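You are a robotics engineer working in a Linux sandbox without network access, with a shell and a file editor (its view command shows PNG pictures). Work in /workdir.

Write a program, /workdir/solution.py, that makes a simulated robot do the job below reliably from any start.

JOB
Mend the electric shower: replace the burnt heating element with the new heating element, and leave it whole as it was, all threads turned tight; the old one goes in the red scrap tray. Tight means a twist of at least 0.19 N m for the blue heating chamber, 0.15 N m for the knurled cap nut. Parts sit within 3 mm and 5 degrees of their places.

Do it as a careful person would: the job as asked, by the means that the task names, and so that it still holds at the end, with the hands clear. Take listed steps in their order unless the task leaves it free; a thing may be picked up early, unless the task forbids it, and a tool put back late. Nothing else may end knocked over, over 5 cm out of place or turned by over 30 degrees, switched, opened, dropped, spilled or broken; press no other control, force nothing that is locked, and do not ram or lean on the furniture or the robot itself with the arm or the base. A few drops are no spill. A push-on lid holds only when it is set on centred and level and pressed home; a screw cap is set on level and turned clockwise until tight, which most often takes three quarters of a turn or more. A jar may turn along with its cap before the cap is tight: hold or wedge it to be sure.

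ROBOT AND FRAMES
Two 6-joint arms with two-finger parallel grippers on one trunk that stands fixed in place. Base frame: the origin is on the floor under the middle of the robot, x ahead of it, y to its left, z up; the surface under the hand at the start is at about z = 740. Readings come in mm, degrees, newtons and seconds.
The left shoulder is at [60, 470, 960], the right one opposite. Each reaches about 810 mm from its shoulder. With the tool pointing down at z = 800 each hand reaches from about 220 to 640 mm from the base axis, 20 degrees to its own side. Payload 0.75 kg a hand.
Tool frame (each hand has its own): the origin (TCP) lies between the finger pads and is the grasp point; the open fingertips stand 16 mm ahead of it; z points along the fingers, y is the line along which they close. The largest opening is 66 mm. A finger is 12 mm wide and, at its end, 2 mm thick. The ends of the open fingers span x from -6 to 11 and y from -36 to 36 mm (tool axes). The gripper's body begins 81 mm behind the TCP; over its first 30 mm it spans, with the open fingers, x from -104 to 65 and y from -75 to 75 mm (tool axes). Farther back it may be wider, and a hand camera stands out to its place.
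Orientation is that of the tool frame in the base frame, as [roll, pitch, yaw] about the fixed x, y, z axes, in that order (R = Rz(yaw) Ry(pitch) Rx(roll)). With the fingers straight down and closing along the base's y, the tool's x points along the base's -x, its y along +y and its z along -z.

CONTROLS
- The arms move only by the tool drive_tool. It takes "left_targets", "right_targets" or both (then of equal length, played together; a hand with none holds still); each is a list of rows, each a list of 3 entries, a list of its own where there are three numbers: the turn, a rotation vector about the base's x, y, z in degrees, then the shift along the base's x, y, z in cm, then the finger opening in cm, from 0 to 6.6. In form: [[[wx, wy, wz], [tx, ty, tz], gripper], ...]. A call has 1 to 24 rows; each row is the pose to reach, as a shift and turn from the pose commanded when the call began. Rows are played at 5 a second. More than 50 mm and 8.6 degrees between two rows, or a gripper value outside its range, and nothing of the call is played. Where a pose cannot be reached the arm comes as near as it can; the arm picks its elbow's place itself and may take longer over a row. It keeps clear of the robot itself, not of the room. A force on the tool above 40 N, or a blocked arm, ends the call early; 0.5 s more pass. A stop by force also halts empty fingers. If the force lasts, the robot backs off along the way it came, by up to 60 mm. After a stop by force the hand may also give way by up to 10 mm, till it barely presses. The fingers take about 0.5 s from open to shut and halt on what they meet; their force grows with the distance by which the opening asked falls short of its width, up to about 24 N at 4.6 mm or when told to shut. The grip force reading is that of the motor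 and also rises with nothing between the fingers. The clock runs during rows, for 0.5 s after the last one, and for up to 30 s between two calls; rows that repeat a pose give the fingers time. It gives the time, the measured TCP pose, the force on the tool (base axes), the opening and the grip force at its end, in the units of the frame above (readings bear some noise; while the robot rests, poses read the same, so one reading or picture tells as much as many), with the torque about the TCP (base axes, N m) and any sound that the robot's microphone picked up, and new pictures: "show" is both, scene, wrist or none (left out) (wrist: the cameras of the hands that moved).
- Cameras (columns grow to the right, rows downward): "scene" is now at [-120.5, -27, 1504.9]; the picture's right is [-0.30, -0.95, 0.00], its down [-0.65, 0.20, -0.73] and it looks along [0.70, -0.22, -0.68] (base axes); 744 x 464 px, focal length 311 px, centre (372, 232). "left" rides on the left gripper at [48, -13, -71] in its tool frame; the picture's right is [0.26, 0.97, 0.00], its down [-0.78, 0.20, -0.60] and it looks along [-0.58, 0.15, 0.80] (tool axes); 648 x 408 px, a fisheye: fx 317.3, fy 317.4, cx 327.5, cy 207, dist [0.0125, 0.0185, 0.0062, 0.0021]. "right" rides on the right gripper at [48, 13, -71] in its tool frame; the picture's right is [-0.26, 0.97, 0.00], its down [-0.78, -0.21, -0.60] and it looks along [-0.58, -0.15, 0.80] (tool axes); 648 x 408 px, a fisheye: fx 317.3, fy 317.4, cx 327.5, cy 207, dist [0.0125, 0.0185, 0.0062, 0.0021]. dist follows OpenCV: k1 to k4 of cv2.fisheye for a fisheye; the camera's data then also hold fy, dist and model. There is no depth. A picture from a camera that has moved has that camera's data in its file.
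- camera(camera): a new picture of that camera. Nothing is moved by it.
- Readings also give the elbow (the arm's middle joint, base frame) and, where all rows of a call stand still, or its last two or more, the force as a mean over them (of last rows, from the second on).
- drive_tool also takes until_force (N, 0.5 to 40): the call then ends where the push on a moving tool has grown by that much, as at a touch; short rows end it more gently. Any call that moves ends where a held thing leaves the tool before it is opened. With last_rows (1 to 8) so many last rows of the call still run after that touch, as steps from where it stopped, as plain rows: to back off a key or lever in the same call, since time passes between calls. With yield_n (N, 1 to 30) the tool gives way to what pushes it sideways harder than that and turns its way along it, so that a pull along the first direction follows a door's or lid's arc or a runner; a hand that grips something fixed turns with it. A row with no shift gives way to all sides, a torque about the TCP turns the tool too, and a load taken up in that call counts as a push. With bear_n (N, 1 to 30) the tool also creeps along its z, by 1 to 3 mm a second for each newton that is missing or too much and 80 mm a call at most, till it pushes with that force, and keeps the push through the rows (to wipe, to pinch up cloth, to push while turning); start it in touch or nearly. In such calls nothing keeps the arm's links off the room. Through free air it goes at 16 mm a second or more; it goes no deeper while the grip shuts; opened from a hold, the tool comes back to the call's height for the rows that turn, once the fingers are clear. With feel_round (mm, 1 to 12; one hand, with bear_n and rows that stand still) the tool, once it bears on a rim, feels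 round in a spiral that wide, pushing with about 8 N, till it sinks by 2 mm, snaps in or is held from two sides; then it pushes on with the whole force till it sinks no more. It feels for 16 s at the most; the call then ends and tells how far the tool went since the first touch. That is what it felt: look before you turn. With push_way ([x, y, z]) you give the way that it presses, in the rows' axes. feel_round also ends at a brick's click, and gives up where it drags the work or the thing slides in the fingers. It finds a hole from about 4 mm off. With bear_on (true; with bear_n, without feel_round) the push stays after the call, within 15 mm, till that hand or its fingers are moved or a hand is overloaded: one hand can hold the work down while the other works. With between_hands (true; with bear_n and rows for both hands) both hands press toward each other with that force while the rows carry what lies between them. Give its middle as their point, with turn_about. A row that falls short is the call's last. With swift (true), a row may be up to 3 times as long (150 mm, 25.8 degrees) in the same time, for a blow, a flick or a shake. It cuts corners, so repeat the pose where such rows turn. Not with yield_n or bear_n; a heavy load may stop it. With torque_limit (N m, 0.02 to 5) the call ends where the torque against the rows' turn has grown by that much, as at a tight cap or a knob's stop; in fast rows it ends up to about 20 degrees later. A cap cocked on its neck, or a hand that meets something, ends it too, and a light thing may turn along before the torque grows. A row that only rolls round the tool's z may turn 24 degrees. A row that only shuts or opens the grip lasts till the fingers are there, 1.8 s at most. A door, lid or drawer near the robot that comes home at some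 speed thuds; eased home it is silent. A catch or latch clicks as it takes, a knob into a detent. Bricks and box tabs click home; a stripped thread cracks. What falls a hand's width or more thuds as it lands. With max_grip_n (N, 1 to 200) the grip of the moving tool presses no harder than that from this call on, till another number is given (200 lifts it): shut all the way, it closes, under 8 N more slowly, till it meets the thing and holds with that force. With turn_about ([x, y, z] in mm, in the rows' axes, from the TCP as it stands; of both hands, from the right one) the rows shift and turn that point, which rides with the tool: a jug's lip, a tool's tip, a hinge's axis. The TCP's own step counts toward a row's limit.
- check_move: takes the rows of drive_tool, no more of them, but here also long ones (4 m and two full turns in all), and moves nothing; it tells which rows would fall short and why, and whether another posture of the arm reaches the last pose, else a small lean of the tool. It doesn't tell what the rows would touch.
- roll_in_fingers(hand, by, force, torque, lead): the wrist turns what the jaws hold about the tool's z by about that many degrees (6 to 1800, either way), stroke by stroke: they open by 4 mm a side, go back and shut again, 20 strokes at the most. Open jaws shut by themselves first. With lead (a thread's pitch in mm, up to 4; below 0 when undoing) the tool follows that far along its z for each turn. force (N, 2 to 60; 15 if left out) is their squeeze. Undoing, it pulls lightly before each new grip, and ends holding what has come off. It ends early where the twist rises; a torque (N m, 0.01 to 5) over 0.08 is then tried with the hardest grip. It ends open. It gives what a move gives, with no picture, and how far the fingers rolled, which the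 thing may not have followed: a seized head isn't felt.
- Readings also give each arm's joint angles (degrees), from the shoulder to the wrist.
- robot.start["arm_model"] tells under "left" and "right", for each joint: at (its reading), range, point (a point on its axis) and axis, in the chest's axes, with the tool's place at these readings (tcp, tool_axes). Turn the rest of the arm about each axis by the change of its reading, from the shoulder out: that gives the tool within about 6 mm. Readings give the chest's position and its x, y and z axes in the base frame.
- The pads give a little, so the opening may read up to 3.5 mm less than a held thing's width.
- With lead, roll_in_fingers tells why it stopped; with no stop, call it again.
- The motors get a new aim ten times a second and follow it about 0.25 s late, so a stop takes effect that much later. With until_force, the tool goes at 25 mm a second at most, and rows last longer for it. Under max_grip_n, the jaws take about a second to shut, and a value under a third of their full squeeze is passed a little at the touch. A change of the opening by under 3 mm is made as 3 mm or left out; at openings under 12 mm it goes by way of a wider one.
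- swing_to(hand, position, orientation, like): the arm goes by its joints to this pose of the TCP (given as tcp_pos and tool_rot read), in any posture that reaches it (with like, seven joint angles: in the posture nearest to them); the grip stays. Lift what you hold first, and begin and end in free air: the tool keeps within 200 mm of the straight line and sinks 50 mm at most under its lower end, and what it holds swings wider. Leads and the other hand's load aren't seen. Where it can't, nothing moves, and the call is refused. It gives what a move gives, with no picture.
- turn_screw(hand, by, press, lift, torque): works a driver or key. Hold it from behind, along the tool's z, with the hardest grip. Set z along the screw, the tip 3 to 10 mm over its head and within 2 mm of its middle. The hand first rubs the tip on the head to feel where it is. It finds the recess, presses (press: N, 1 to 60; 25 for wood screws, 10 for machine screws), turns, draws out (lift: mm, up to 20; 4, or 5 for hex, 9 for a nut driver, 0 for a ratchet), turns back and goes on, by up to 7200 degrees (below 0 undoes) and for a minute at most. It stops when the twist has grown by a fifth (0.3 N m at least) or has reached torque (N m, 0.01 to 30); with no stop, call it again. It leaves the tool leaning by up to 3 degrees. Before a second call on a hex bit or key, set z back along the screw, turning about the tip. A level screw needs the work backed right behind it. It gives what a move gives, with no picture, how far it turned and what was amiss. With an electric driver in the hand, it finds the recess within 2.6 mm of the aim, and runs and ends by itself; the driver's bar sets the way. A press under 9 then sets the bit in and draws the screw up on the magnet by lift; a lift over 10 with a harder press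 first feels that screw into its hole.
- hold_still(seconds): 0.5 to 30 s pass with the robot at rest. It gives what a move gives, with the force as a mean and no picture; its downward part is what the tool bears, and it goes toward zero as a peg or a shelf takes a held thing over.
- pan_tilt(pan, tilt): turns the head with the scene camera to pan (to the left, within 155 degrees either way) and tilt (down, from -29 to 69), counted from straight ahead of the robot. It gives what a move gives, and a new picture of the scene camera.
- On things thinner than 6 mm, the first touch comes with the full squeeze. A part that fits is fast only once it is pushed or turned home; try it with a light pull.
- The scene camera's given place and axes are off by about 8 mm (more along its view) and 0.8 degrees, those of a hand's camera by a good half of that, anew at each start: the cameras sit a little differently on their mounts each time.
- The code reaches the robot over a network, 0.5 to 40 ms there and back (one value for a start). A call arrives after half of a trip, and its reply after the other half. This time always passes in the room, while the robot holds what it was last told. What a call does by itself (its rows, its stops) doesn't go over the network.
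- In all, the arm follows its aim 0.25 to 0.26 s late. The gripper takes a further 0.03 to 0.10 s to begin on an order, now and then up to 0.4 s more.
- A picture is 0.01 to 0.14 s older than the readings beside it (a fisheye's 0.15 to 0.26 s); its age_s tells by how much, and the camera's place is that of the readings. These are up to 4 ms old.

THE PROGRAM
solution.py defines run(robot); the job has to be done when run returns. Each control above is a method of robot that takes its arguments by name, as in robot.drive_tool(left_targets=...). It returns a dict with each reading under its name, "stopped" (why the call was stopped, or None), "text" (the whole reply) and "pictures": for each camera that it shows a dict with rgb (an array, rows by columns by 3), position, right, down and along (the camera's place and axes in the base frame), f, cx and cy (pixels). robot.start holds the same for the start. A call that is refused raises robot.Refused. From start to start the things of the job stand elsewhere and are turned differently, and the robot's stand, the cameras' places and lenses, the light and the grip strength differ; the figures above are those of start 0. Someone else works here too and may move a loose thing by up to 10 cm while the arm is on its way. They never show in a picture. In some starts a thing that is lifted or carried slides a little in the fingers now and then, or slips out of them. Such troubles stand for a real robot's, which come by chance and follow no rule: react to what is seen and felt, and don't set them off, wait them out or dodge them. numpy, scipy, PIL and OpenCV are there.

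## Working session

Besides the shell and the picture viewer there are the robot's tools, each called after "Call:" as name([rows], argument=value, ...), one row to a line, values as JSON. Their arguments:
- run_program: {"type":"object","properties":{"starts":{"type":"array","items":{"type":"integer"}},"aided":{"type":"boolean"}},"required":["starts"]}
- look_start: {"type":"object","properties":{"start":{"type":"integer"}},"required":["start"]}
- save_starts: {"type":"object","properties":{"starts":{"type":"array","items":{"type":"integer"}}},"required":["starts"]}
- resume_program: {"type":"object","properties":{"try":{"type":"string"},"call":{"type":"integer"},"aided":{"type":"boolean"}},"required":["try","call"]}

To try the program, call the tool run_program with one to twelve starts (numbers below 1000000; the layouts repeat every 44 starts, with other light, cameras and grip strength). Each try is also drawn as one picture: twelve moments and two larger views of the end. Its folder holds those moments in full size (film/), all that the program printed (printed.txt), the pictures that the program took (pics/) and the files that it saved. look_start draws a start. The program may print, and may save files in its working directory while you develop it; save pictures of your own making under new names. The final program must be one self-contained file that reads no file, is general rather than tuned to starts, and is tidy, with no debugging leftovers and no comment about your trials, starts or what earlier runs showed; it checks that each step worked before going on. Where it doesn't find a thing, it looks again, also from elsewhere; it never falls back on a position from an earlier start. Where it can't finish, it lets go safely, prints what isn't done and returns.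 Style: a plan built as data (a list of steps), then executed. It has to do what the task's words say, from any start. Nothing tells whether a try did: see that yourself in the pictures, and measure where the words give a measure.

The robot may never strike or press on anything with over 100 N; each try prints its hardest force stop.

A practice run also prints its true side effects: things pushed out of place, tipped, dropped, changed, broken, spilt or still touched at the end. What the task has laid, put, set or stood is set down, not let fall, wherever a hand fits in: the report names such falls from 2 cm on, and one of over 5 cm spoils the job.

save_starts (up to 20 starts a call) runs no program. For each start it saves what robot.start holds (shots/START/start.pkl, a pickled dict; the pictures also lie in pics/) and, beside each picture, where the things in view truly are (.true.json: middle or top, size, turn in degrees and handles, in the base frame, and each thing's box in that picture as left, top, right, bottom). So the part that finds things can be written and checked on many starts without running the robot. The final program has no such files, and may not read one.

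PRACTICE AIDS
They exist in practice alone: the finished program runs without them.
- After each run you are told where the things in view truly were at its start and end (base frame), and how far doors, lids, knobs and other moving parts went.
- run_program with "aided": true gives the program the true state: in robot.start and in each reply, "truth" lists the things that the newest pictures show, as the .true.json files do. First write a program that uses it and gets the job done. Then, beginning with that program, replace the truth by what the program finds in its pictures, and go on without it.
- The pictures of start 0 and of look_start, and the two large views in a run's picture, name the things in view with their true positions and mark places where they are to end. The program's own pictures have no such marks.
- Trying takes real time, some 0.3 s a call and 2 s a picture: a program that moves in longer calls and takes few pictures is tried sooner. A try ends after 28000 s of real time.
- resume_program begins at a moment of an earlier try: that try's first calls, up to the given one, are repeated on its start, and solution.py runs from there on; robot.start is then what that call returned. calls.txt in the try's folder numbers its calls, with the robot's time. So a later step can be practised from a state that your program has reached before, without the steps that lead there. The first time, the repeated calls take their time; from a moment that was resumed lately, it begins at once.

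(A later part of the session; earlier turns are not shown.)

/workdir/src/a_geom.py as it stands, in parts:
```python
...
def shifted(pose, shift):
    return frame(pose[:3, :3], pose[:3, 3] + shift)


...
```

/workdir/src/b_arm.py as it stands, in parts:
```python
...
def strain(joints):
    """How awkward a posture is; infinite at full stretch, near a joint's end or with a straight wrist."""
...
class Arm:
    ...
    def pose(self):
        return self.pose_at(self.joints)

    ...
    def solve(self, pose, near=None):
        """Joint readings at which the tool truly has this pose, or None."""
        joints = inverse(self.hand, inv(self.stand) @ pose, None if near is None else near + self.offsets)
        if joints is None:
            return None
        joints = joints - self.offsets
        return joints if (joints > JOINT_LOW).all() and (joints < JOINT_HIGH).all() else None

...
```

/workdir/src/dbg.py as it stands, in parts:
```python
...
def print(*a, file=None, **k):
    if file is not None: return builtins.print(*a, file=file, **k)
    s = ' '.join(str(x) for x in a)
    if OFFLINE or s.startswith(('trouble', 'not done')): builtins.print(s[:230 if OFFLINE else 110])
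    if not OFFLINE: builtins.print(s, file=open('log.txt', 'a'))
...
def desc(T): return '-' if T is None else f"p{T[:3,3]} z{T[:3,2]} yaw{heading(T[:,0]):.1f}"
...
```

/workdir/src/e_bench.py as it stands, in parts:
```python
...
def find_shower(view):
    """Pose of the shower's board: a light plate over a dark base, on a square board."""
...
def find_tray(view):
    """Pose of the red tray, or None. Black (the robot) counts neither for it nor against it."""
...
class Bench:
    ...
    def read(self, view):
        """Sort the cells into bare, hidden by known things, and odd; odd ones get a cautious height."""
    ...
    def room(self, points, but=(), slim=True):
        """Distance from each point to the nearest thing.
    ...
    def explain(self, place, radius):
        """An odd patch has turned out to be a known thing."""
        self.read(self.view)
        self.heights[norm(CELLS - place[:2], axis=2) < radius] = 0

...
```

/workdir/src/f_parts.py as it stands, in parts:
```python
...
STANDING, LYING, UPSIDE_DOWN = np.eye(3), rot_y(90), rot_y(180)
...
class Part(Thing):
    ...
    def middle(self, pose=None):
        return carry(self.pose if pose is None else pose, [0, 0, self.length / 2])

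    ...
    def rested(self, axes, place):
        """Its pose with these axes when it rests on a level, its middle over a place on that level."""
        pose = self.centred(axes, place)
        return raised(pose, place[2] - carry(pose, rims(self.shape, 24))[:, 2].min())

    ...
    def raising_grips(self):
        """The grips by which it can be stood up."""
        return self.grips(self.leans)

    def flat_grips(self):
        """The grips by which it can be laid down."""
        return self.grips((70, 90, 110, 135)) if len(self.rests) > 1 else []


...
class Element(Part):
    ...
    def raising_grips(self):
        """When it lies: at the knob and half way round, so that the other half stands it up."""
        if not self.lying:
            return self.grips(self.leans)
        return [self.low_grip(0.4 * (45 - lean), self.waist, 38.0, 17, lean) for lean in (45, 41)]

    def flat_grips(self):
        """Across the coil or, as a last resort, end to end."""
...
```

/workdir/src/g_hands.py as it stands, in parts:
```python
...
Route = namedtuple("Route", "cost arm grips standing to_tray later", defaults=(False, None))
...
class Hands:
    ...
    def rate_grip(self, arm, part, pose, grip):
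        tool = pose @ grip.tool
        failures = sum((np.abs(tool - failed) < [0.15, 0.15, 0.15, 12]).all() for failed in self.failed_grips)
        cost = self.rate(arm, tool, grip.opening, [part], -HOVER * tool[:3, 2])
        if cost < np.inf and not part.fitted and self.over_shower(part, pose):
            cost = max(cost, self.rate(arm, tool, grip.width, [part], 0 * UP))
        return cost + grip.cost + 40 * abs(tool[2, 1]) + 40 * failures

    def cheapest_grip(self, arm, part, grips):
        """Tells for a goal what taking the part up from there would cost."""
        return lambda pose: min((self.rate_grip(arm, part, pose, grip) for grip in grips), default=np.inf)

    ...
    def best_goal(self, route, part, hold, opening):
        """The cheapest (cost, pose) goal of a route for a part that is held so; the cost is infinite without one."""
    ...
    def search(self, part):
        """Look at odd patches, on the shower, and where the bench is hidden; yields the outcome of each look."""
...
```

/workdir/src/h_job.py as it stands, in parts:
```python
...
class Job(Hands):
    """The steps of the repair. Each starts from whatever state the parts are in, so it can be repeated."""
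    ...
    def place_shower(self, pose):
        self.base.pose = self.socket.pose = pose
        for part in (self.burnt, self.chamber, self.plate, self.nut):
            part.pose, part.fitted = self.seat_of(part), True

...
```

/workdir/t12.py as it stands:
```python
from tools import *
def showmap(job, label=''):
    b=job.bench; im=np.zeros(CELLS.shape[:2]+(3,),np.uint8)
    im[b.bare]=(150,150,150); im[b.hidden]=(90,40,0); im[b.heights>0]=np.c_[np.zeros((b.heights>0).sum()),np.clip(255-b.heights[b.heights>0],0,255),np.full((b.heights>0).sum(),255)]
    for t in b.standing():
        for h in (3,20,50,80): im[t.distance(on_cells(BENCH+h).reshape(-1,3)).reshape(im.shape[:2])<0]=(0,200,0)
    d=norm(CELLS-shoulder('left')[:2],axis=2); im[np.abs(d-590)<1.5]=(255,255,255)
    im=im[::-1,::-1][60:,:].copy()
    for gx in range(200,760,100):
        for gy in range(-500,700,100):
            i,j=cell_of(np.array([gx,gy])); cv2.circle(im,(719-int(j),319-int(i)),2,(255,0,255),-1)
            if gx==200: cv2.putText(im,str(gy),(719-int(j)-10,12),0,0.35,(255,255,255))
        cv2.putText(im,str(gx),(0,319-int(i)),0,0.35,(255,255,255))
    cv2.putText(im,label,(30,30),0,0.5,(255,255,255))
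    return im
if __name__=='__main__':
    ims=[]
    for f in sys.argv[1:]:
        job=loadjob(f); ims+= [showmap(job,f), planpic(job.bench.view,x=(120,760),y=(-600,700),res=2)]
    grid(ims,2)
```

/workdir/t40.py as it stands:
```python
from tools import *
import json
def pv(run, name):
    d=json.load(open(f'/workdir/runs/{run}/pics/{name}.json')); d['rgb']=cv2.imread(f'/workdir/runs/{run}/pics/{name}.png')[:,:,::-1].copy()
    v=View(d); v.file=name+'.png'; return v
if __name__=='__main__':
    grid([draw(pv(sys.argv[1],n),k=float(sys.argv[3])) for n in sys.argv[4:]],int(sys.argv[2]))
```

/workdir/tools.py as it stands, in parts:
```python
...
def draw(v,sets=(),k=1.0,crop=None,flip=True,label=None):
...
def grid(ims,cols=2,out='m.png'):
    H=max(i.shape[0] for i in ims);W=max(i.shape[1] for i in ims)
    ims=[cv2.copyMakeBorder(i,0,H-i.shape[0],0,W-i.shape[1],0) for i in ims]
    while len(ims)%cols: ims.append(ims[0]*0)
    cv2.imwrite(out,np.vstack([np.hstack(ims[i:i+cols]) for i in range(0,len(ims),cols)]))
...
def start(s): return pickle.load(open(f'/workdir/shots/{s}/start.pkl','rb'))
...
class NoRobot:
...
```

View /workdir/m1.png

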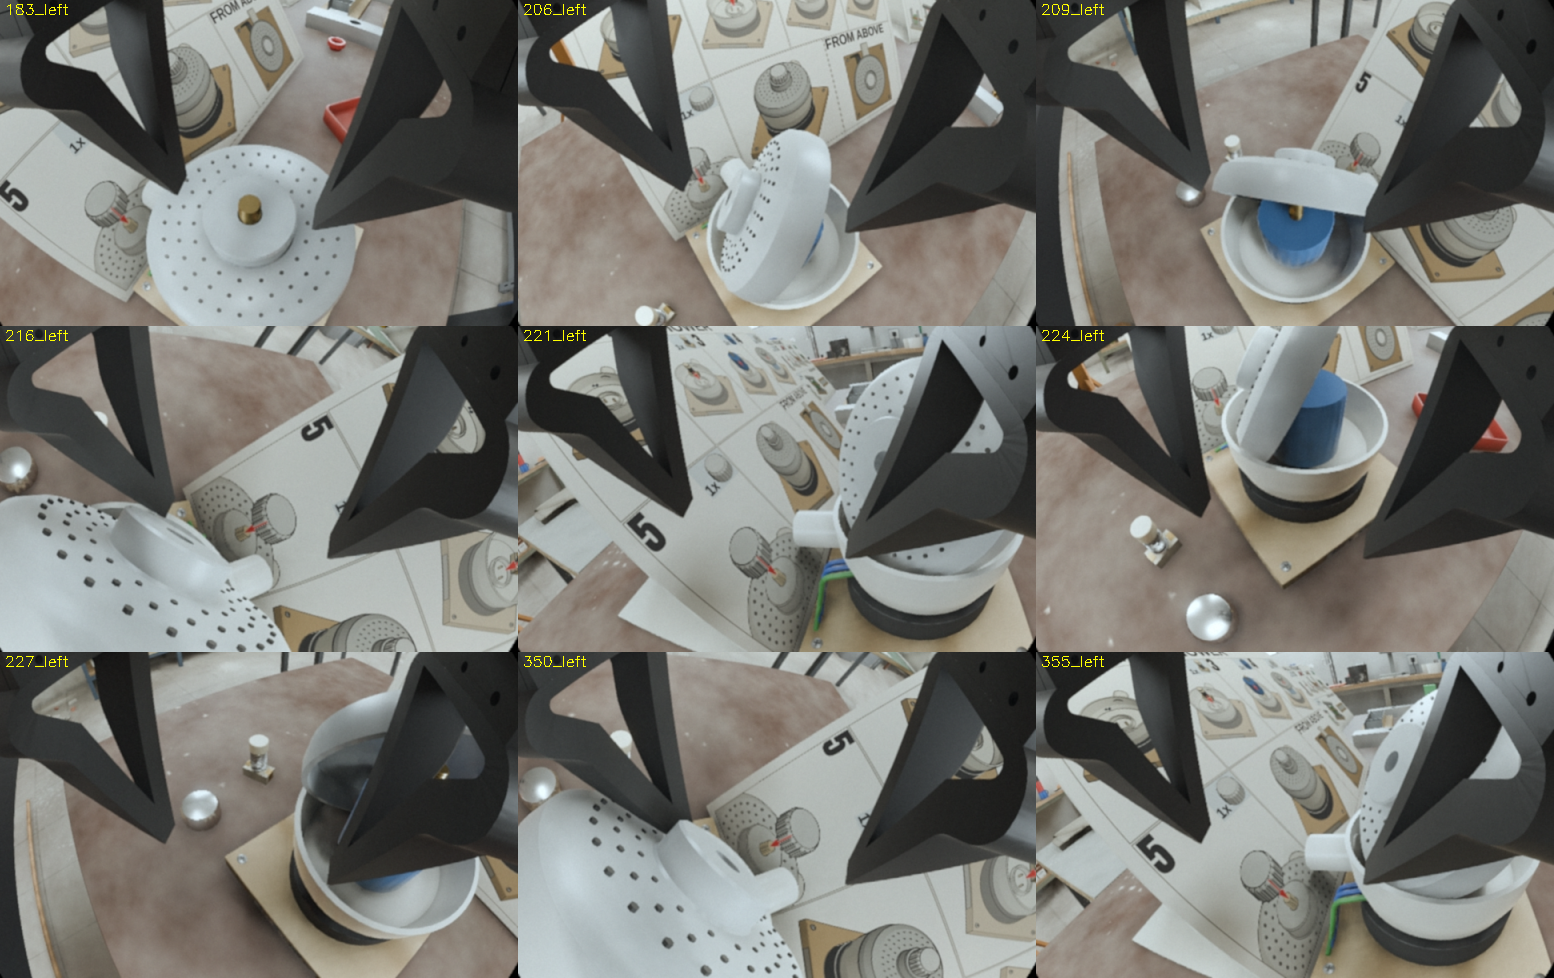

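View /workdir/m.png

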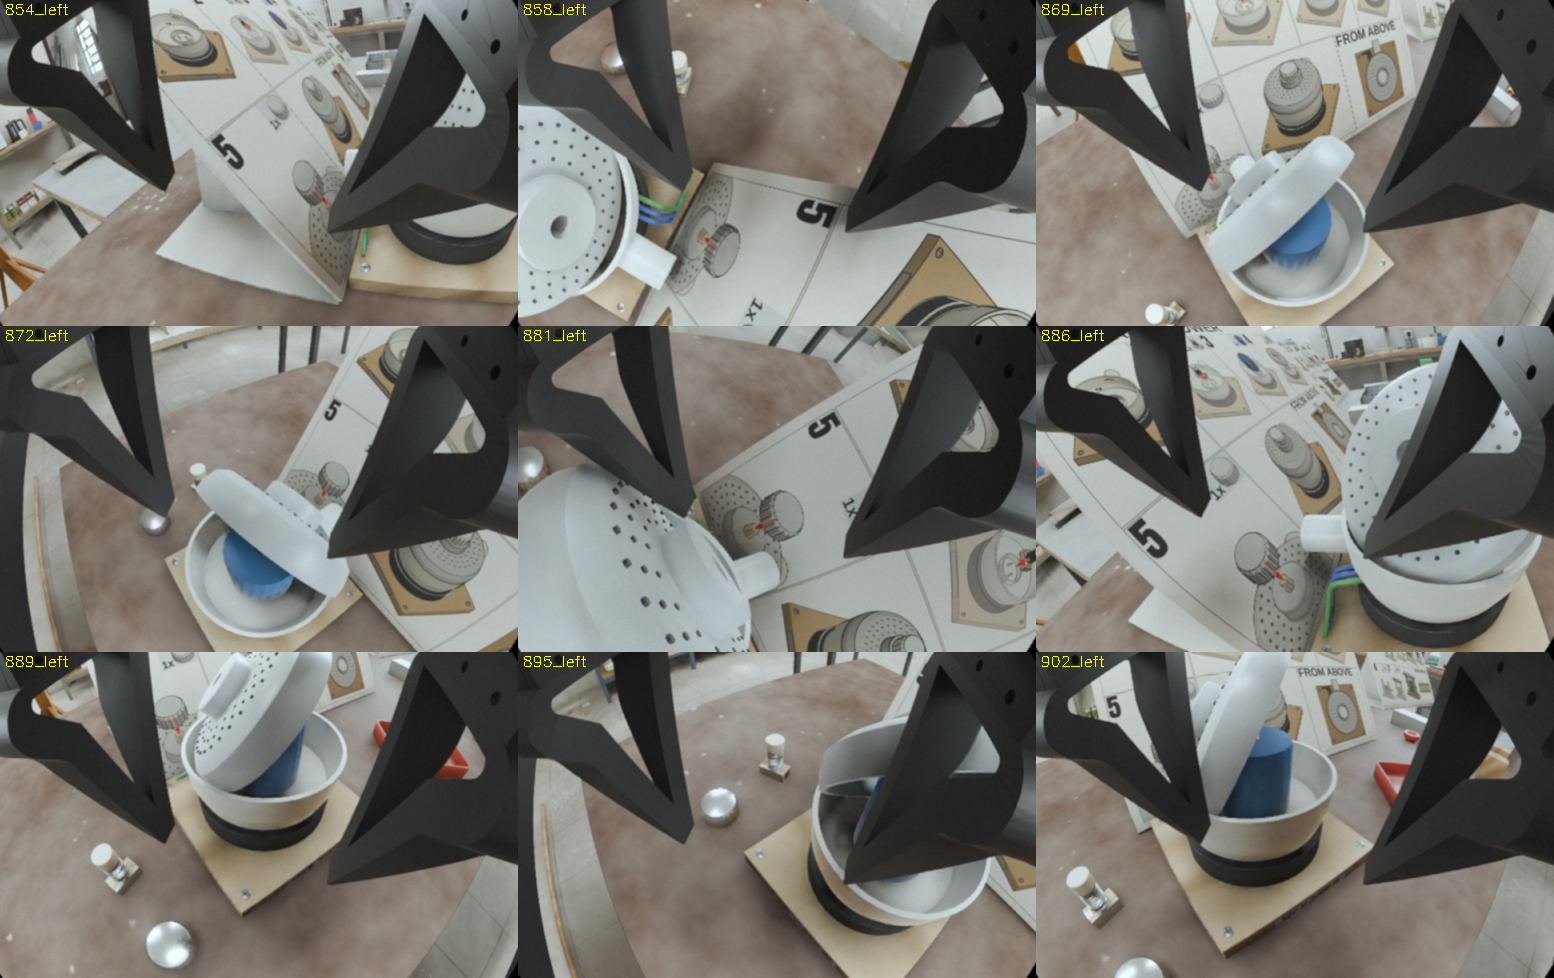

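```bash
cd /workdir && cat > t41.py <<'E'
from t40 import *
from t12 import showmap
run='035_start10129'
job=Job(NoRobot(start(0)))
v0=pv(run,'004_scene'); pose=find_shower(v0); print(desc(pose))
shift=np.r_[np.array([425,45])-pose[:2,3],0]; job.scene_shift=shift
job.place_shower(shifted(pose,shift))
def sc(n):
    v=pv(run,n); v.pose=shifted(v.given,shift); return v
job.tray.pose=find_tray(sc('034_scene')); job.bench.read(sc('034_scene'))
job.burnt.pose=None; job.burnt.fitted=False
nut=job.nut; nut.fitted=False; nut.pose=None
job.bench.read(sc('537_scene'))
nut.pose=nut.rested(UPSIDE_DOWN,np.array([409,274,740.]))
job.bench.explain(nut.middle(),34)
grid([showmap(job),draw(pv(run,'540_left')),draw(pv(run,'486_left')),draw(pv(run,'489_left'))],2)
left=job.left
flat=nut.flat_grips(); raising=nut.raising_grips()
cs=sorted((job.rate_grip(left,nut,nut.pose,g),i) for i,g in enumerate(flat)); print(cs[:8])
for g in flat[-24:]:
    tool=nut.pose@g.tool; j=left.solve(tool)
    print(desc(tool), None if j is None else (j.round(), strain(j), job.room(left,j,g.opening,[nut])))
g=flat[cs[0][1]]
r=Route(25,left,flat,False,later=job.cheapest_grip(left,nut,raising))
print(job.best_goal(r,nut,g.hold,g.opening))
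print(job.best_goal(r._replace(later=None),nut,g.hold,g.opening))
E
python3 t41.py
```

```text
shower [(0.88, array([418.94,  40.29]), 0.75), (0.21, array([359.93, 801.06]), 0.31), (0.35, array([629.79, 393.35]), 0.22)]
p[418.94  40.29 740.  ] z[-0. -0.  1.] yaw-0.9
tray 0.86 [ 368. -208.] 25.000000000000004
[(np.float64(inf), 0), (np.float64(inf), 1), (np.float64(inf), 2), (np.float64(inf), 3), (np.float64(inf), 4), (np.float64(inf), 5), (np.float64(inf), 6), (np.float64(inf), 7)]
p[417.49 274.   753.95] z[-0.71  0.   -0.71] yaw180.0 (array([21., 59., 65., 15., 98., 18.]), np.float64(1.1139500495854242), (np.float64(54.0), np.float64(-4.899494936611177)))
p[417.2  271.8  753.95] z[-0.68  0.18 -0.71] yaw165.0 (array([ 25.,  61.,  61.,   8., 103.,   9.]), np.float64(0.5587875844216666), (np.float64(54.0), np.float64(-4.899494936611745)))
p[416.35 269.76 753.95] z[-0.61  0.35 -0.71] yaw150.0 (array([ 30.,  62.,  59.,  -0., 104.,  -0.]), np.float64(1.4509506033682373), (np.float64(43.6226199959619), np.float64(-4.899494936611632)))
p[415.   268.   753.95] z[-0.5   0.5  -0.71] yaw135.0 (array([ 34.,  61.,  61.,  -8., 102., -10.]), np.float64(0.6108319215864702), (np.float64(14.33452310729249), np.float64(-4.899494936611518)))
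p[413.24 266.65 753.95] z[-0.35  0.61 -0.71] yaw120.0 (array([ 38.,  59.,  66., -16.,  98., -19.]), np.float64(1.1622583948752414), (np.float64(2.7326700581866703), np.float64(-4.899494936611518)))
p[411.2  265.8  753.95] z[-0.18  0.68 -0.71] yaw105.0 (array([ 41.,  55.,  73., -23.,  91., -26.]), np.float64(1.6714187464270822), (np.float64(-2.6360394022226696), np.float64(-4.899494936611745)))
p[409.   265.51 753.95] z[ 0.    0.71 -0.71] yaw90.0 (array([ 45.,  51.,  82., -30.,  83., -32.]), np.float64(2.150261081457188), (np.float64(-2.636039418021703), np.float64(-4.899494936611859)))
p[406.8  265.8  753.95] z[ 0.18  0.68 -0.71] yaw75.0 (array([ 48.,  47.,  91., -38.,  74., -36.]), np.float64(2.6240820863405294), (np.float64(-2.636039336903412), np.float64(-4.899494936611632)))
p[404.76 266.65 753.95] z[ 0.35  0.61 -0.71] yaw60.0 (array([ 50.,  43., 101., -47.,  65., -38.]), np.float64(3.1273305652668713), (np.float64(0.8219544775772505), np.float64(-4.8994949366112905)))
p[403.   268.   753.95] z[ 0.5   0.5  -0.71] yaw45.0 (array([ 51.,  39., 110., -59.,  55., -38.]), np.float64(3.7053937915838686), (np.float64(31.88274956925828), np.float64(-4.899494936611745)))
p[401.65 269.76 753.95] z[ 0.61  0.35 -0.71] yaw30.0 (array([ 51.,  36., 120., -75.,  46., -34.]), np.float64(5.492493894804174), (np.float64(42.471640975624695), np.float64(-4.899494936611745)))
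p[400.8  271.8  753.95] z[ 0.68  0.18 -0.71] yaw15.0 (array([ 49.,  33., 128., -96.,  40., -27.]), np.float64(8.796650958869446), (np.float64(8.1341666454093), np.float64(-4.899494936611518)))
p[400.51 274.   753.95] z[ 0.71  0.   -0.71] yaw0.0 (array([  45.,   31.,  135., -123.,   36.,  -17.]), inf, (np.float64(8.13416664540938), np.float64(-4.899494936611518)))
p[400.8  276.2  753.95] z[ 0.68 -0.18 -0.71] yaw-15.0 (array([  38.,   30.,  139., -152.,   35.,   -7.]), inf, (np.float64(0.0), np.float64(-4.899494936611518)))
p[401.65 278.24 753.95] z[ 0.61 -0.35 -0.71] yaw-30.0 None
p[403.   280.   753.95] z[ 0.5  -0.5  -0.71] yaw-45.0 (array([ 20.,  30., 139., 149.,  35.,   8.]), inf, (np.float64(-55.9684700733407), np.float64(-4.899494936611632)))
p[404.76 281.35 753.95] z[ 0.35 -0.61 -0.71] yaw-60.0 (array([ 14.,  31., 134., 120.,  36.,  18.]), inf, (np.float64(-91.2658333545907), np.float64(-4.899494936611518)))
p[406.8  282.2  753.95] z[ 0.18 -0.68 -0.71] yaw-75.0 (array([  9.,  33., 127.,  94.,  40.,  28.]), np.float64(8.185539192714431), (np.float64(-108.06583335459061), np.float64(-4.899494936611518)))
p[409.   282.49 753.95] z[ 0.   -0.71 -0.71] yaw-90.0 (array([  8.,  36., 119.,  73.,  47.,  35.]), np.float64(5.202457096002769), (np.float64(-109.1684700733407), np.float64(-4.899494936611632)))
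p[411.2  282.2  753.95] z[-0.18 -0.68 -0.71] yaw-105.0 (array([  8.,  40., 110.,  58.,  56.,  38.]), np.float64(3.648329973800361), (np.float64(-109.71978843271577), np.float64(-4.899494936611632)))
p[413.24 281.35 753.95] z[-0.35 -0.61 -0.71] yaw-120.0 (array([  9.,  44., 100.,  47.,  65.,  38.]), np.float64(3.0793092450362796), (np.float64(-91.2224251514657), np.float64(-4.899494936611518)))
p[415.   280.   753.95] z[-0.5  -0.5  -0.71] yaw-135.0 (array([11., 48., 90., 37., 75., 35.]), np.float64(2.5804126651715498), (np.float64(-60.465833354590536), np.float64(-4.899494936611404)))
p[416.35 278.24 753.95] z[-0.61 -0.35 -0.71] yaw-150.0 (array([14., 52., 81., 30., 84., 31.]), np.float64(2.107422671454086), (np.float64(-31.0), np.float64(-4.899494936611518)))
p[417.2  276.2  753.95] z[-0.68 -0.18 -0.71] yaw-165.0 (array([18., 56., 72., 22., 92., 25.]), np.float64(1.6267210127912297), (np.float64(0.0), np.float64(-4.899494936611632)))
(np.float64(26.083060902498406), array([[  0.  ,   0.  ,   1.  , 374.5 ],
       [  0.  ,   1.  ,   0.  , 204.  ],
       [ -1.  ,   0.  ,   0.  , 757.85],
       [  0.  ,   0.  ,   0.  ,   1.  ]]))
(np.float64(5.160323445894671), array([[  0.  ,   0.  ,   1.  , 410.5 ],
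       [  0.  ,   1.  ,   0.  , 192.  ],
       [ -1.  ,   0.  ,   0.  , 757.85],
       [  0.  ,   0.  ,   0.  ,   1.  ]]))
```

View /workdir/m.png

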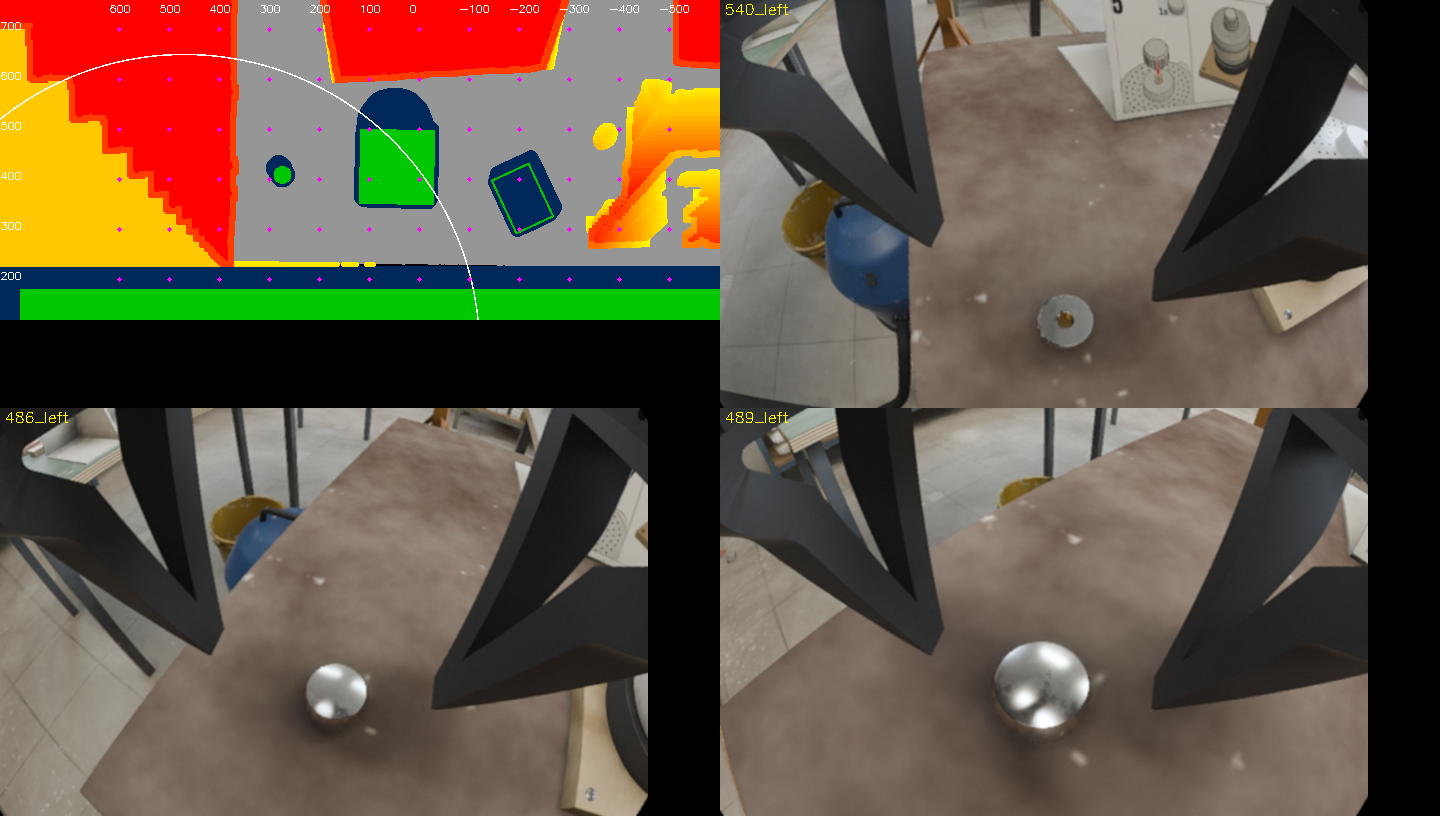

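```bash
cd /workdir && python3 - <<'E'
import glob,re,os
for f in sorted(glob.glob('runs/0*/log.txt')):
    L=open(f).read().split('\n')
    for i,l in enumerate(L):
        m=re.search(r'the (.*) slipped from',l)
        if m and l.startswith('trouble'):
            name=m.group(1); inj=any('INJECT' in x for x in L[max(0,i-6):i])
            nxt=None
            for j in range(i+1,len(L)):
                if L[j].strip().startswith('choose '+name) or L[j].startswith('===') or L[j].startswith('trouble'):
                    s=[x for x in L[i:j] if 'sight '+name in x and 'p[' in x]
                    nxt=(re.sub(r'\s+',' ',s[-1][s[-1].index('p['):]) if s else '-'), L[j].strip()[:60]; break
            print(f.split('/')[1], 'INJ' if inj else '   ', name, '|', l[9:28], '|', nxt)
E
```

```text
021_start0     new element ready): the new element | stand the new eleme | ('-', '=== 4 take off the cap nut: call 110 t=186.7 cpu=27')
021_start0     spray plate): the spray plate | set on the spray pl | ('-', 'trouble (set on the spray plate): the spray plate slipped fr')
021_start0     spray plate): the spray plate | set on the spray pl | ('-', 'trouble (set on the spray plate): the spray plate slipped fr')
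021_start0     spray plate): the spray plate | set on the spray pl | ('-', '=== 12 screw on the cap nut: call 444 t=None cpu=35')
021_start6     cap nut): the cap nut | take off the cap nu | ('-', 'trouble (take off the cap nut): no hand can get at the cap n')
021_start6     cap nut): the cap nut | take off the cap nu | ('-', 'trouble (take off the cap nut): no hand can get at the cap n')
025_start29     new element ready): the new element | stand the new eleme | ('-', '=== 4 take off the cap nut: call 275 t=382.1 cpu=21')
025_start40     new element ready): the new element | stand the new eleme | ('-', '=== 4 take off the cap nut: call 132 t=185.4 cpu=8')
027_start101     new element ready): the new element | stand the new eleme | ('-', '=== 4 take off the cap nut: call 130 t=194.6 cpu=15')
027_start54     spray plate | letting go): the sp | ('p[407.03 30.33 820.76] z[-0. -0. 1.] yaw-1.3', "choose spray plate 20.3 ('left', 0, 'p[406.95  30.28 862.76]")
027_start54     spray plate): the spray plate | take off the spray  | ('-', '=== 6 take off the heating chamber: call 235 t=373.6 cpu=26')
027_start54     heating chamber): the heating chamber | screw on the heatin | ('-', 'trouble (screw on the heating chamber): no hand can get at t')
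028_start101     new element ready): the new element | stand the new eleme | ('-', 'trouble (stand the new element ready): the new element is no')
028_start101     new element ready): the new element | stand the new eleme | ('-', '=== 4 take off the cap nut: call 164 t=284.9 cpu=34')
029_start45 INJ new element): the new element | plug in the new ele | ('-', 'trouble INJECT new element [-41. 127.  12.]')
029_start46 INJ heating chamber): the heating chamber | take off the heatin | ('-', '=== 7 see how the burnt element sits: call 207 t=382.0 cpu=2')
029_start47 INJ spray plate): the spray plate | take off the spray  | ('-', '=== 6 take off the heating chamber: call 210 t=316.2 cpu=13')
029_start48 INJ new element ready): the new element | stand the new eleme | ('-', '=== 4 take off the cap nut: call 121 t=181.9 cpu=15')
029_start52 INJ spray plate): the spray plate | take off the spray  | ('-', '=== 6 take off the heating chamber: call 318 t=None cpu=69')
029_start56 INJ cap nut): the cap nut | take off the cap nu | ('-', 'trouble INJECT cap nut [-63. -23. 167.]')
029_start56 INJ cap nut): the cap nut | take off the cap nu | ('-', 'trouble (take off the cap nut): no hand can get at the cap n')
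030_start105 INJ burnt element in the scrap tray): the burnt element | put the burnt eleme | ('-', 'trouble INJECT burnt element [-0. -1. 54.]')
030_start58     cap nut): the cap nut | screw on the cap nu | ('-', 'trouble (screw on the cap nut): no hand can get at the cap n')
030_start59 INJ burnt element in the scrap tray): the burnt element | put the burnt eleme | ('-', '=== 9 plug in the new element: call 249 t=None cpu=30')
030_start62 INJ burnt element in the scrap tray): the burnt element | put the burnt eleme | ('-', 'trouble (put the burnt element in the scrap tray): the finge')
030_start63 INJ new element): the new element | plug in the new ele | ('-', '=== 10 screw on the heating chamber: call 351 t=None cpu=46')
030_start65     new element): the new element | plug in the new ele | ('-', 'trouble (plug in the new element): the left arm was stopped ')
030_start66 INJ burnt element in the scrap tray): the burnt element | put the burnt eleme | ('-', 'trouble INJECT burnt element [-1. -1. 89.]')
030_start66 INJ burnt element in the scrap tray): the burnt element | put the burnt eleme | ('-', '=== 9 plug in the new element: call 301 t=None cpu=43')
030_start85 INJ burnt element in the scrap tray): the burnt element | put the burnt eleme | ('-', '=== 9 plug in the new element: call 254 t=None cpu=27')
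031_start62 INJ burnt element in the scrap tray): the burnt element | put the burnt eleme | ('-', '=== 9 plug in the new element: call 372 t=None cpu=190')
031_start62 INJ cap nut): the cap nut | screw on the cap nu | ('-', '=== 13 take the hands clear: call 575 t=None cpu=196')
031_start65 INJ cap nut | letting go): the ca | ('p[474.9 93.28 857.45] z[ 0. -0. 1.] yaw-0.0', '=== 13 take the hands clear: call 484 t=None cpu=46')
032_start73     spray plate): the spray plate | set on the spray pl | ('-', '=== 12 screw on the cap nut: call 385 t=None cpu=21')
032_start76     spray plate): the spray plate | take off the spray  | ('-', '=== 6 take off the heating chamber: call 172 t=None cpu=13')
033_start127     spray plate): the spray plate | take off the spray  | ('-', '=== 6 take off the heating chamber: call 207 t=322.8 cpu=15')
033_start127     spray plate): the spray plate | set on the spray pl | ('-', '=== 12 screw on the cap nut: call 423 t=None cpu=24')
033_start321     cap nut): the cap nut | take off the cap nu | ('-', '=== 5 take off the spray plate: call 166 t=298.7 cpu=25')
033_start81     spray plate): the spray plate | set on the spray pl | ('-', '=== 12 screw on the cap nut: call 372 t=None cpu=16')
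034_start138     spray plate): the spray plate | take off the spray  | ('-', '=== 6 take off the heating chamber: call 222 t=389.4 cpu=34')
034_start149     cap nut): the cap nut | screw on the cap nu | ('-', '=== 13 take the hands clear: call 477 t=None cpu=68')
034_start193     spray plate): the spray plate | set on the spray pl | ('-', '=== 12 screw on the cap nut: call 505 t=None cpu=117')
034_start237     spray plate): the spray plate | set on the spray pl | ('-', '=== 12 screw on the cap nut: call 403 t=None cpu=53')
034_start92     new element ready): the new element | stand the new eleme | ('-', '=== 4 take off the cap nut: call 123 t=180.9 cpu=15')
```

```bash
cd /workdir && python3 - <<'E'
import glob,re,os
for f in sorted(glob.glob('runs/0*/log.txt')):
    L=open(f).read().split('\n')
    sh=[l for l in L if l.startswith('shower at')]
    for i,l in enumerate(L):
        m=re.search(r': the ([a-z ]*) slipped from',l)
        if m and l.startswith('trouble') and m.group(1) in ('spray plate','cap nut','heating chamber'):
            name=m.group(1); inj=any('INJECT' in x for x in L[max(0,i-6):i])
            nxt=None
            for j in range(i+1,len(L)):
                if L[j].strip().startswith('choose '+name) or L[j].startswith('===') or L[j].startswith('trouble') or 'gripped' in L[j]:
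                    s=[x for x in L[i:j] if 'sight '+name in x and 'p[' in x]
                    nxt=(re.sub(r'\s+',' ',s[-1][s[-1].index('p['):]) if s else '-'), L[j].strip()[:22]; break
            print(f.split('/')[1], 'INJ' if inj else '   ', name, '|', l[9:18], '|', sh[-1][10:28] if sh else '', nxt)
E
grep -c . /dev/null; for d in runs/0{25,27,32,33,34,35}_*; do grep -c "slipped" $d/printed.txt; done | sort | uniq -c
```

```text
021_start0     spray plate | set on th | p[428.98  51.84 82 ('p[317.34 281.4 739.68] z[ 0. -0. 1.] yaw20.1', 'gripped t=585.0 left p')
021_start0     spray plate | set on th | p[428.98  51.84 82 ('p[366.95 219.01 739.71] z[0. 0. 1.] yaw10.9', 'gripped t=619.7 left p')
021_start0     spray plate | set on th | p[428.98  51.84 82 ('p[363.62 220.36 739.63] z[0. 0. 1.] yaw15.0', 'gripped t=654.4 left p')
021_start6     cap nut | take off  | p[268.88 264.8  82 ('p[ 662.97 -396.02 754.71] z[-0.72 -0.68 0.17] yaw-136.3', 'choose cap nut inf Non')
021_start6     cap nut | take off  | p[268.88 264.8  82 ('p[ 824.47 -563.93 756.5 ] z[0.7 0.71 0.14] yaw45.6', 'choose cap nut inf Non')
027_start54     spray plate | letting g | p[406.55  30.56 82 ('p[407.03 30.33 820.76] z[-0. -0. 1.] yaw-1.3', 'choose spray plate 20.')
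027_start54     spray plate | take off  | p[406.55  30.56 82 ('p[407.26 31.17 820.88] z[-0. 0. 1.] yaw-1.0', 'choose spray plate 19.')
027_start54     heating chamber | screw on  | p[406.55  30.56 82 ('p[430.41 81.87 767.57] z[ 1. -0.02 0.01] yaw-1.3', 'choose heating chamber')
029_start46 INJ heating chamber | take off  | p[478.06 202.59 82 ('p[452.66 285.23 751.22] z[0.01 0.41 0.91] yaw80.0', 'choose heating chamber')
029_start47 INJ spray plate | take off  | p[458.18  74.11 82 ('p[457.89 74.07 820.94] z[0. 0. 1.] yaw-2.1', 'choose spray plate 20.')
029_start52 INJ spray plate | take off  | p[470.06  86.88 82 ('p[369.35 326.52 739.89] z[0. 0. 1.] yaw-1.1', '=== 6 take off the hea')
029_start56 INJ cap nut | take off  | p[481.12  99.88 82 ('p[475.91 100.54 865.41] z[-0.39 0.14 0.91] yaw140.0', "choose cap nut 14.8 ('")
029_start56 INJ cap nut | take off  | p[481.12  99.88 82 ('p[225.86 24.17 756.87] z[0.27 0.96 0. ] yaw74.6', 'choose cap nut inf Non')
030_start58     cap nut | screw on  | p[466.65  85.1  82 ('p[228.41 166.84 758.08] z[-1. 0.03 0.01] yaw177.9', 'choose cap nut inf Non')
031_start62 INJ cap nut | screw on  | p[479.02 151.71 82 ('p[478.72 152.52 856.65] z[0. 0.01 1. ] yaw-0.0', '=== 13 take the hands ')
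031_start65 INJ cap nut | letting g | p[474.86  93.84 82 ('p[474.9 93.28 857.45] z[ 0. -0. 1.] yaw-0.0', '=== 13 take the hands ')
032_start73     spray plate | set on th | p[529.5  190.66 82 ('p[454.75 372.2 740.11] z[-0. 0. 1.] yaw-1.9', 'gripped [-0.06  0.14  ')
032_start76     spray plate | take off  | p[419.54  42.55 82 ('p[541.97 279.69 740.22] z[-0. -0. 1.] yaw1.9', '=== 6 take off the hea')
033_start127     spray plate | take off  | p[377.23  -7.11 82 ('p[374.07 -7.48 844.28] z[-0.88 0.05 0.48] yaw-174.6', 'choose spray plate 17.')
033_start127     spray plate | set on th | p[377.23  -7.11 82 ('p[471.84 199.89 740.44] z[-0. 0. 1.] yaw0.3', 'gripped [-2.53  0.61 -')
033_start321     cap nut | take off  | p[366.58 -10.57 82 ('p[385.44 156.12 772.84] z[0.02 0.01 1. ] yaw-100.2', '=== 5 take off the spr')
033_start81     spray plate | set on th | p[437.11  56.97 82 ('p[525.07 251.97 738.95] z[ 0. -0. 1.] yaw-19.7', 'gripped [-1.24  0.35 -')
034_start138     spray plate | take off  | p[268.5  265.25 82 ('p[267.83 263.06 844.68] z[-0.18 -0.86 0.48] yaw-152.5', 'choose spray plate 23.')
034_start149     cap nut | screw on  | p[373.16 -10.9  82 ('p[290.01 120.07 740.93] z[-0. -0. 1.] yaw0.0', 'gripped [-0.31 -0.32 -')
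034_start193     spray plate | set on th | p[372.97 -10.81 82 ('p[308.46 229.15 739.54] z[ 0. -0. 1.] yaw-0.6', 'gripped [-0.53  0.42 -')
034_start237     spray plate | set on th | p[373.31 -10.87 82 ('p[310.4 228.87 739.53] z[ 0. -0. 1.] yaw-3.8', 'gripped [ 0.21 -0.18  ')
0
     55 0
     14 1
      1 2
      2 3
```

Call:
save_starts(starts=[8101,10129,6073,11143])

```text
shots/8101: start.pkl, pics/000_scene.true.json, pics/000_right.true.json, pics/000_left.true.json
shots/10129: start.pkl, pics/000_scene.true.json, pics/000_right.true.json, pics/000_left.true.json
shots/6073: start.pkl, pics/000_scene.true.json, pics/000_right.true.json, pics/000_left.true.json
shots/11143: start.pkl, pics/000_scene.true.json, pics/000_right.true.json, pics/000_left.true.json
```

```bash
cd /workdir && sed -n 160,200p runs/035_start8101/calls.txt | head -3; cat src/f_parts.py | sed -n 1,30p; ls runs/033_start127/*.pkl | head -60 | xargs -n1 basename | tr '\n' ' '; grep -n -A32 "take off the spray plate): the spray plate slipped" runs/033_start127/log.txt | cut -c1-200 | head -60
```

```text
160 249.8 s drive_tool
161 250.8 s drive_tool
162 252.2 s drive_tool
# ---------------------------------------------------------------- the parts and the ways to grip them

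# The tool's pose in the part's frame, and the part's in the tool's once the fingers have shut and swung it into line.
# A low grip is taken with the finger ends on the bench.
Grip = namedtuple("Grip", "cost tool hold opening width low")
Sighting = namedtuple("Sighting", "quality pose guess", defaults=(0.0, None, None))
STANDING, LYING, UPSIDE_DOWN = np.eye(3), rot_y(90), rot_y(180)
LIKELY, SURE, CERTAIN = 0.42, 0.56, 0.62  # shares of an outline that lie on edges
SNUG, LOOSE = (2, 2, 3, 2, 2, 4), (3, 3, 7, 10, 10, 10)  # how far a guessed pose may be off


class Part(Thing):
    """A part of the shower. Heights count from its foot, but `seat` is that foot's height over the bench.

    Coming down, it meets its counterpart `meets` over the seat. The fingers take it at the height `waist`,
    where it is `width` wide, with the TCP `back` behind that. `tone` is its colour against the bench's."""

    rests = (STANDING,)
    yaws, spins, rolls = (0,), range(0, 360, 15), (0,)
    tilts, lifts = (25, 45, 65, 90), (0, -11, 11)
    leans, off_centre = (0, 15, 30, 45), 0.0
    pitch = turns = 0

    def __init__(self, name, shape, tone):
        super().__init__(name, shape)
        self.tone, self.length = np.array(tone), shape[-1][3]
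        self.radius = max(np.hypot(a, b) for a, b, _, _ in shape)
        self.half_high = min(self.radius, self.length / 2)
        self.bulk = np.vstack([rims(shape), rims(shape, 6) * [0.5, 0.5, 1]])
        self.grip, self.opening = self.waist + self.back, min(self.width + 20, OPEN)
state_00.pkl state_01.pkl state_02.pkl state_03.pkl state_04.pkl state_05.pkl state_06.pkl state_07.pkl state_08.pkl state_09.pkl state_10.pkl state_11.pkl state_12.pkl state_13.pkl v001_s00.pkl v002_s01.pkl v003_s01.pkl v004_s01.pkl v005_s01.pkl v006_s01.pkl v007_s01.pkl v008_s01.pkl v009_s01.pkl v010_s02.pkl v011_s02.pkl v012_s02.pkl v013_s02.pkl v014_s02.pkl v015_s02.pkl v016_s02.pkl v017_s03.pkl v018_s03.pkl v019_s03.pkl v020_s03.pkl v021_s03.pkl v022_s03.pkl v023_s04.pkl v024_s05.pkl v025_s05.pkl v026_s05.pkl v027_s05.pkl v028_s05.pkl v029_s05.pkl v030_s05.pkl v031_s06.pkl v032_s07.pkl v033_s07.pkl v034_s08.pkl v035_s08.pkl v036_s08.pkl v037_s08.pkl v038_s08.pkl v039_s08.pkl v040_s09.pkl v041_s09.pkl v042_s09.pkl v043_s10.pkl v044_s10.pkl v045_s10.pkl v046_s11.pkl 81:trouble (take off the spray plate): the spray plate slipped from the fingers
82-   [v025]
83-tray 0.84 [ 406. -198.] 45.0
84-patches [(array([506.,   0.]), 2.65, array([0.05, 0.04, 0.01])), (array([744., 838.]), 5.24, array([-0.01, -0.04, -0.1 ]))]
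85-   [v026]
86-tray 0.84 [ 406. -198.] 45.0
87-patches [(array([506.,   0.]), 2.65, array([0.05, 0.04, 0.02])), (array([744., 838.]), 5.23, array([-0.01, -0.05, -0.1 ]))]
88-   [v027]
89-   [v028]
90-   sight spray plate p[374.07  -7.48 844.28] z[-0.88  0.05  0.48] yaw-174.6
91-   choose spray plate 17.5 ('left', 0, 'p[337.26  -5.3  864.39] z[ 0.88 -0.05 -0.48] yaw-174.6', 62)
92-   [v029]
93-   sight spray plate p[373.95  -6.6  843.54] z[-0.88  0.05  0.48] yaw-174.4
94-   gripped [ 0.79 -0.34  0.71] t=302.5 left p[337.87  -4.83 864.25] tilt[50.41 -2.86] F[ 0.3 -2.   0.3] T[-0.01 -0.06  0.12] w42.9 
95-   [v030]
96-   sight spray plate p[467.67 192.66 772.35] z[0.01 0.01 1.  ] yaw63.7
97-   hold changed by [-0.16 -0.44 -1.12  0.01  0.21  3.04]
98-   set down [467.5  191.59 782.75] True t=319.8 left p[468.36 191.46 783.34] tilt[ 0.08 -0.35] F[-0.8  0.9  7.1] T[ 0.3   0.48 -0.05] w42.9 
99-done: take off the spray plate
100-=== 6 take off the heating chamber: call 207 t=322.8 cpu=15
101-   pulled 1.2 t=357.3 left p[377.17  -7.15 844.18] tilt[-0.05  0.12] F[  4.   -5.7 -20.4] T[-0.13 -0.25  0.08] w53.8 
102-   pulled 10.0 t=370.1 left p[376.46  -6.55 852.24] tilt[-0.4   0.46] F[ 1.8 -1.6 -0.6] T[-0.03  0.    0.02] w53.8 
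103-   [v031]
104-   sight heating chamber [(0.75, 1.0)] p[335.26 203.26 768.91] z[0.   0.01 1.  ] yaw-159.9
105-   hold changed by [ 0.59 -0.65  0.29 -0.3   0.09 -0.01]
106-   set down [335.37 204.41 786.4 ] True t=384.7 left p[335.56 203.1  787.16] tilt[0.07 0.14] F[-2.6  3.5 14.1] T[-0.05 -0.03 -0.01] w53.1 
107-done: take off the heating chamber
108-=== 7 see how the burnt element sits: call 244 t=387.8 cpu=15
109-   [v032]
110-   sight burnt element [(0.84, 1.0), (0.83, 1.0), (0.83, 1.0), (0.79, 1.0)] p[377.78  -7.23 787.19] z[-0. -0.  1.] yaw90.4
111-   [v033]
112-   sight burnt element [(0.83, 1.0), (0.83, 1.0), (0.83, 1.0), (0.67, 1.0)] p[377.56  -6.8  787.31] z[-0. -0.  1.] yaw89.8
113-done: see how the burnt element sits
```

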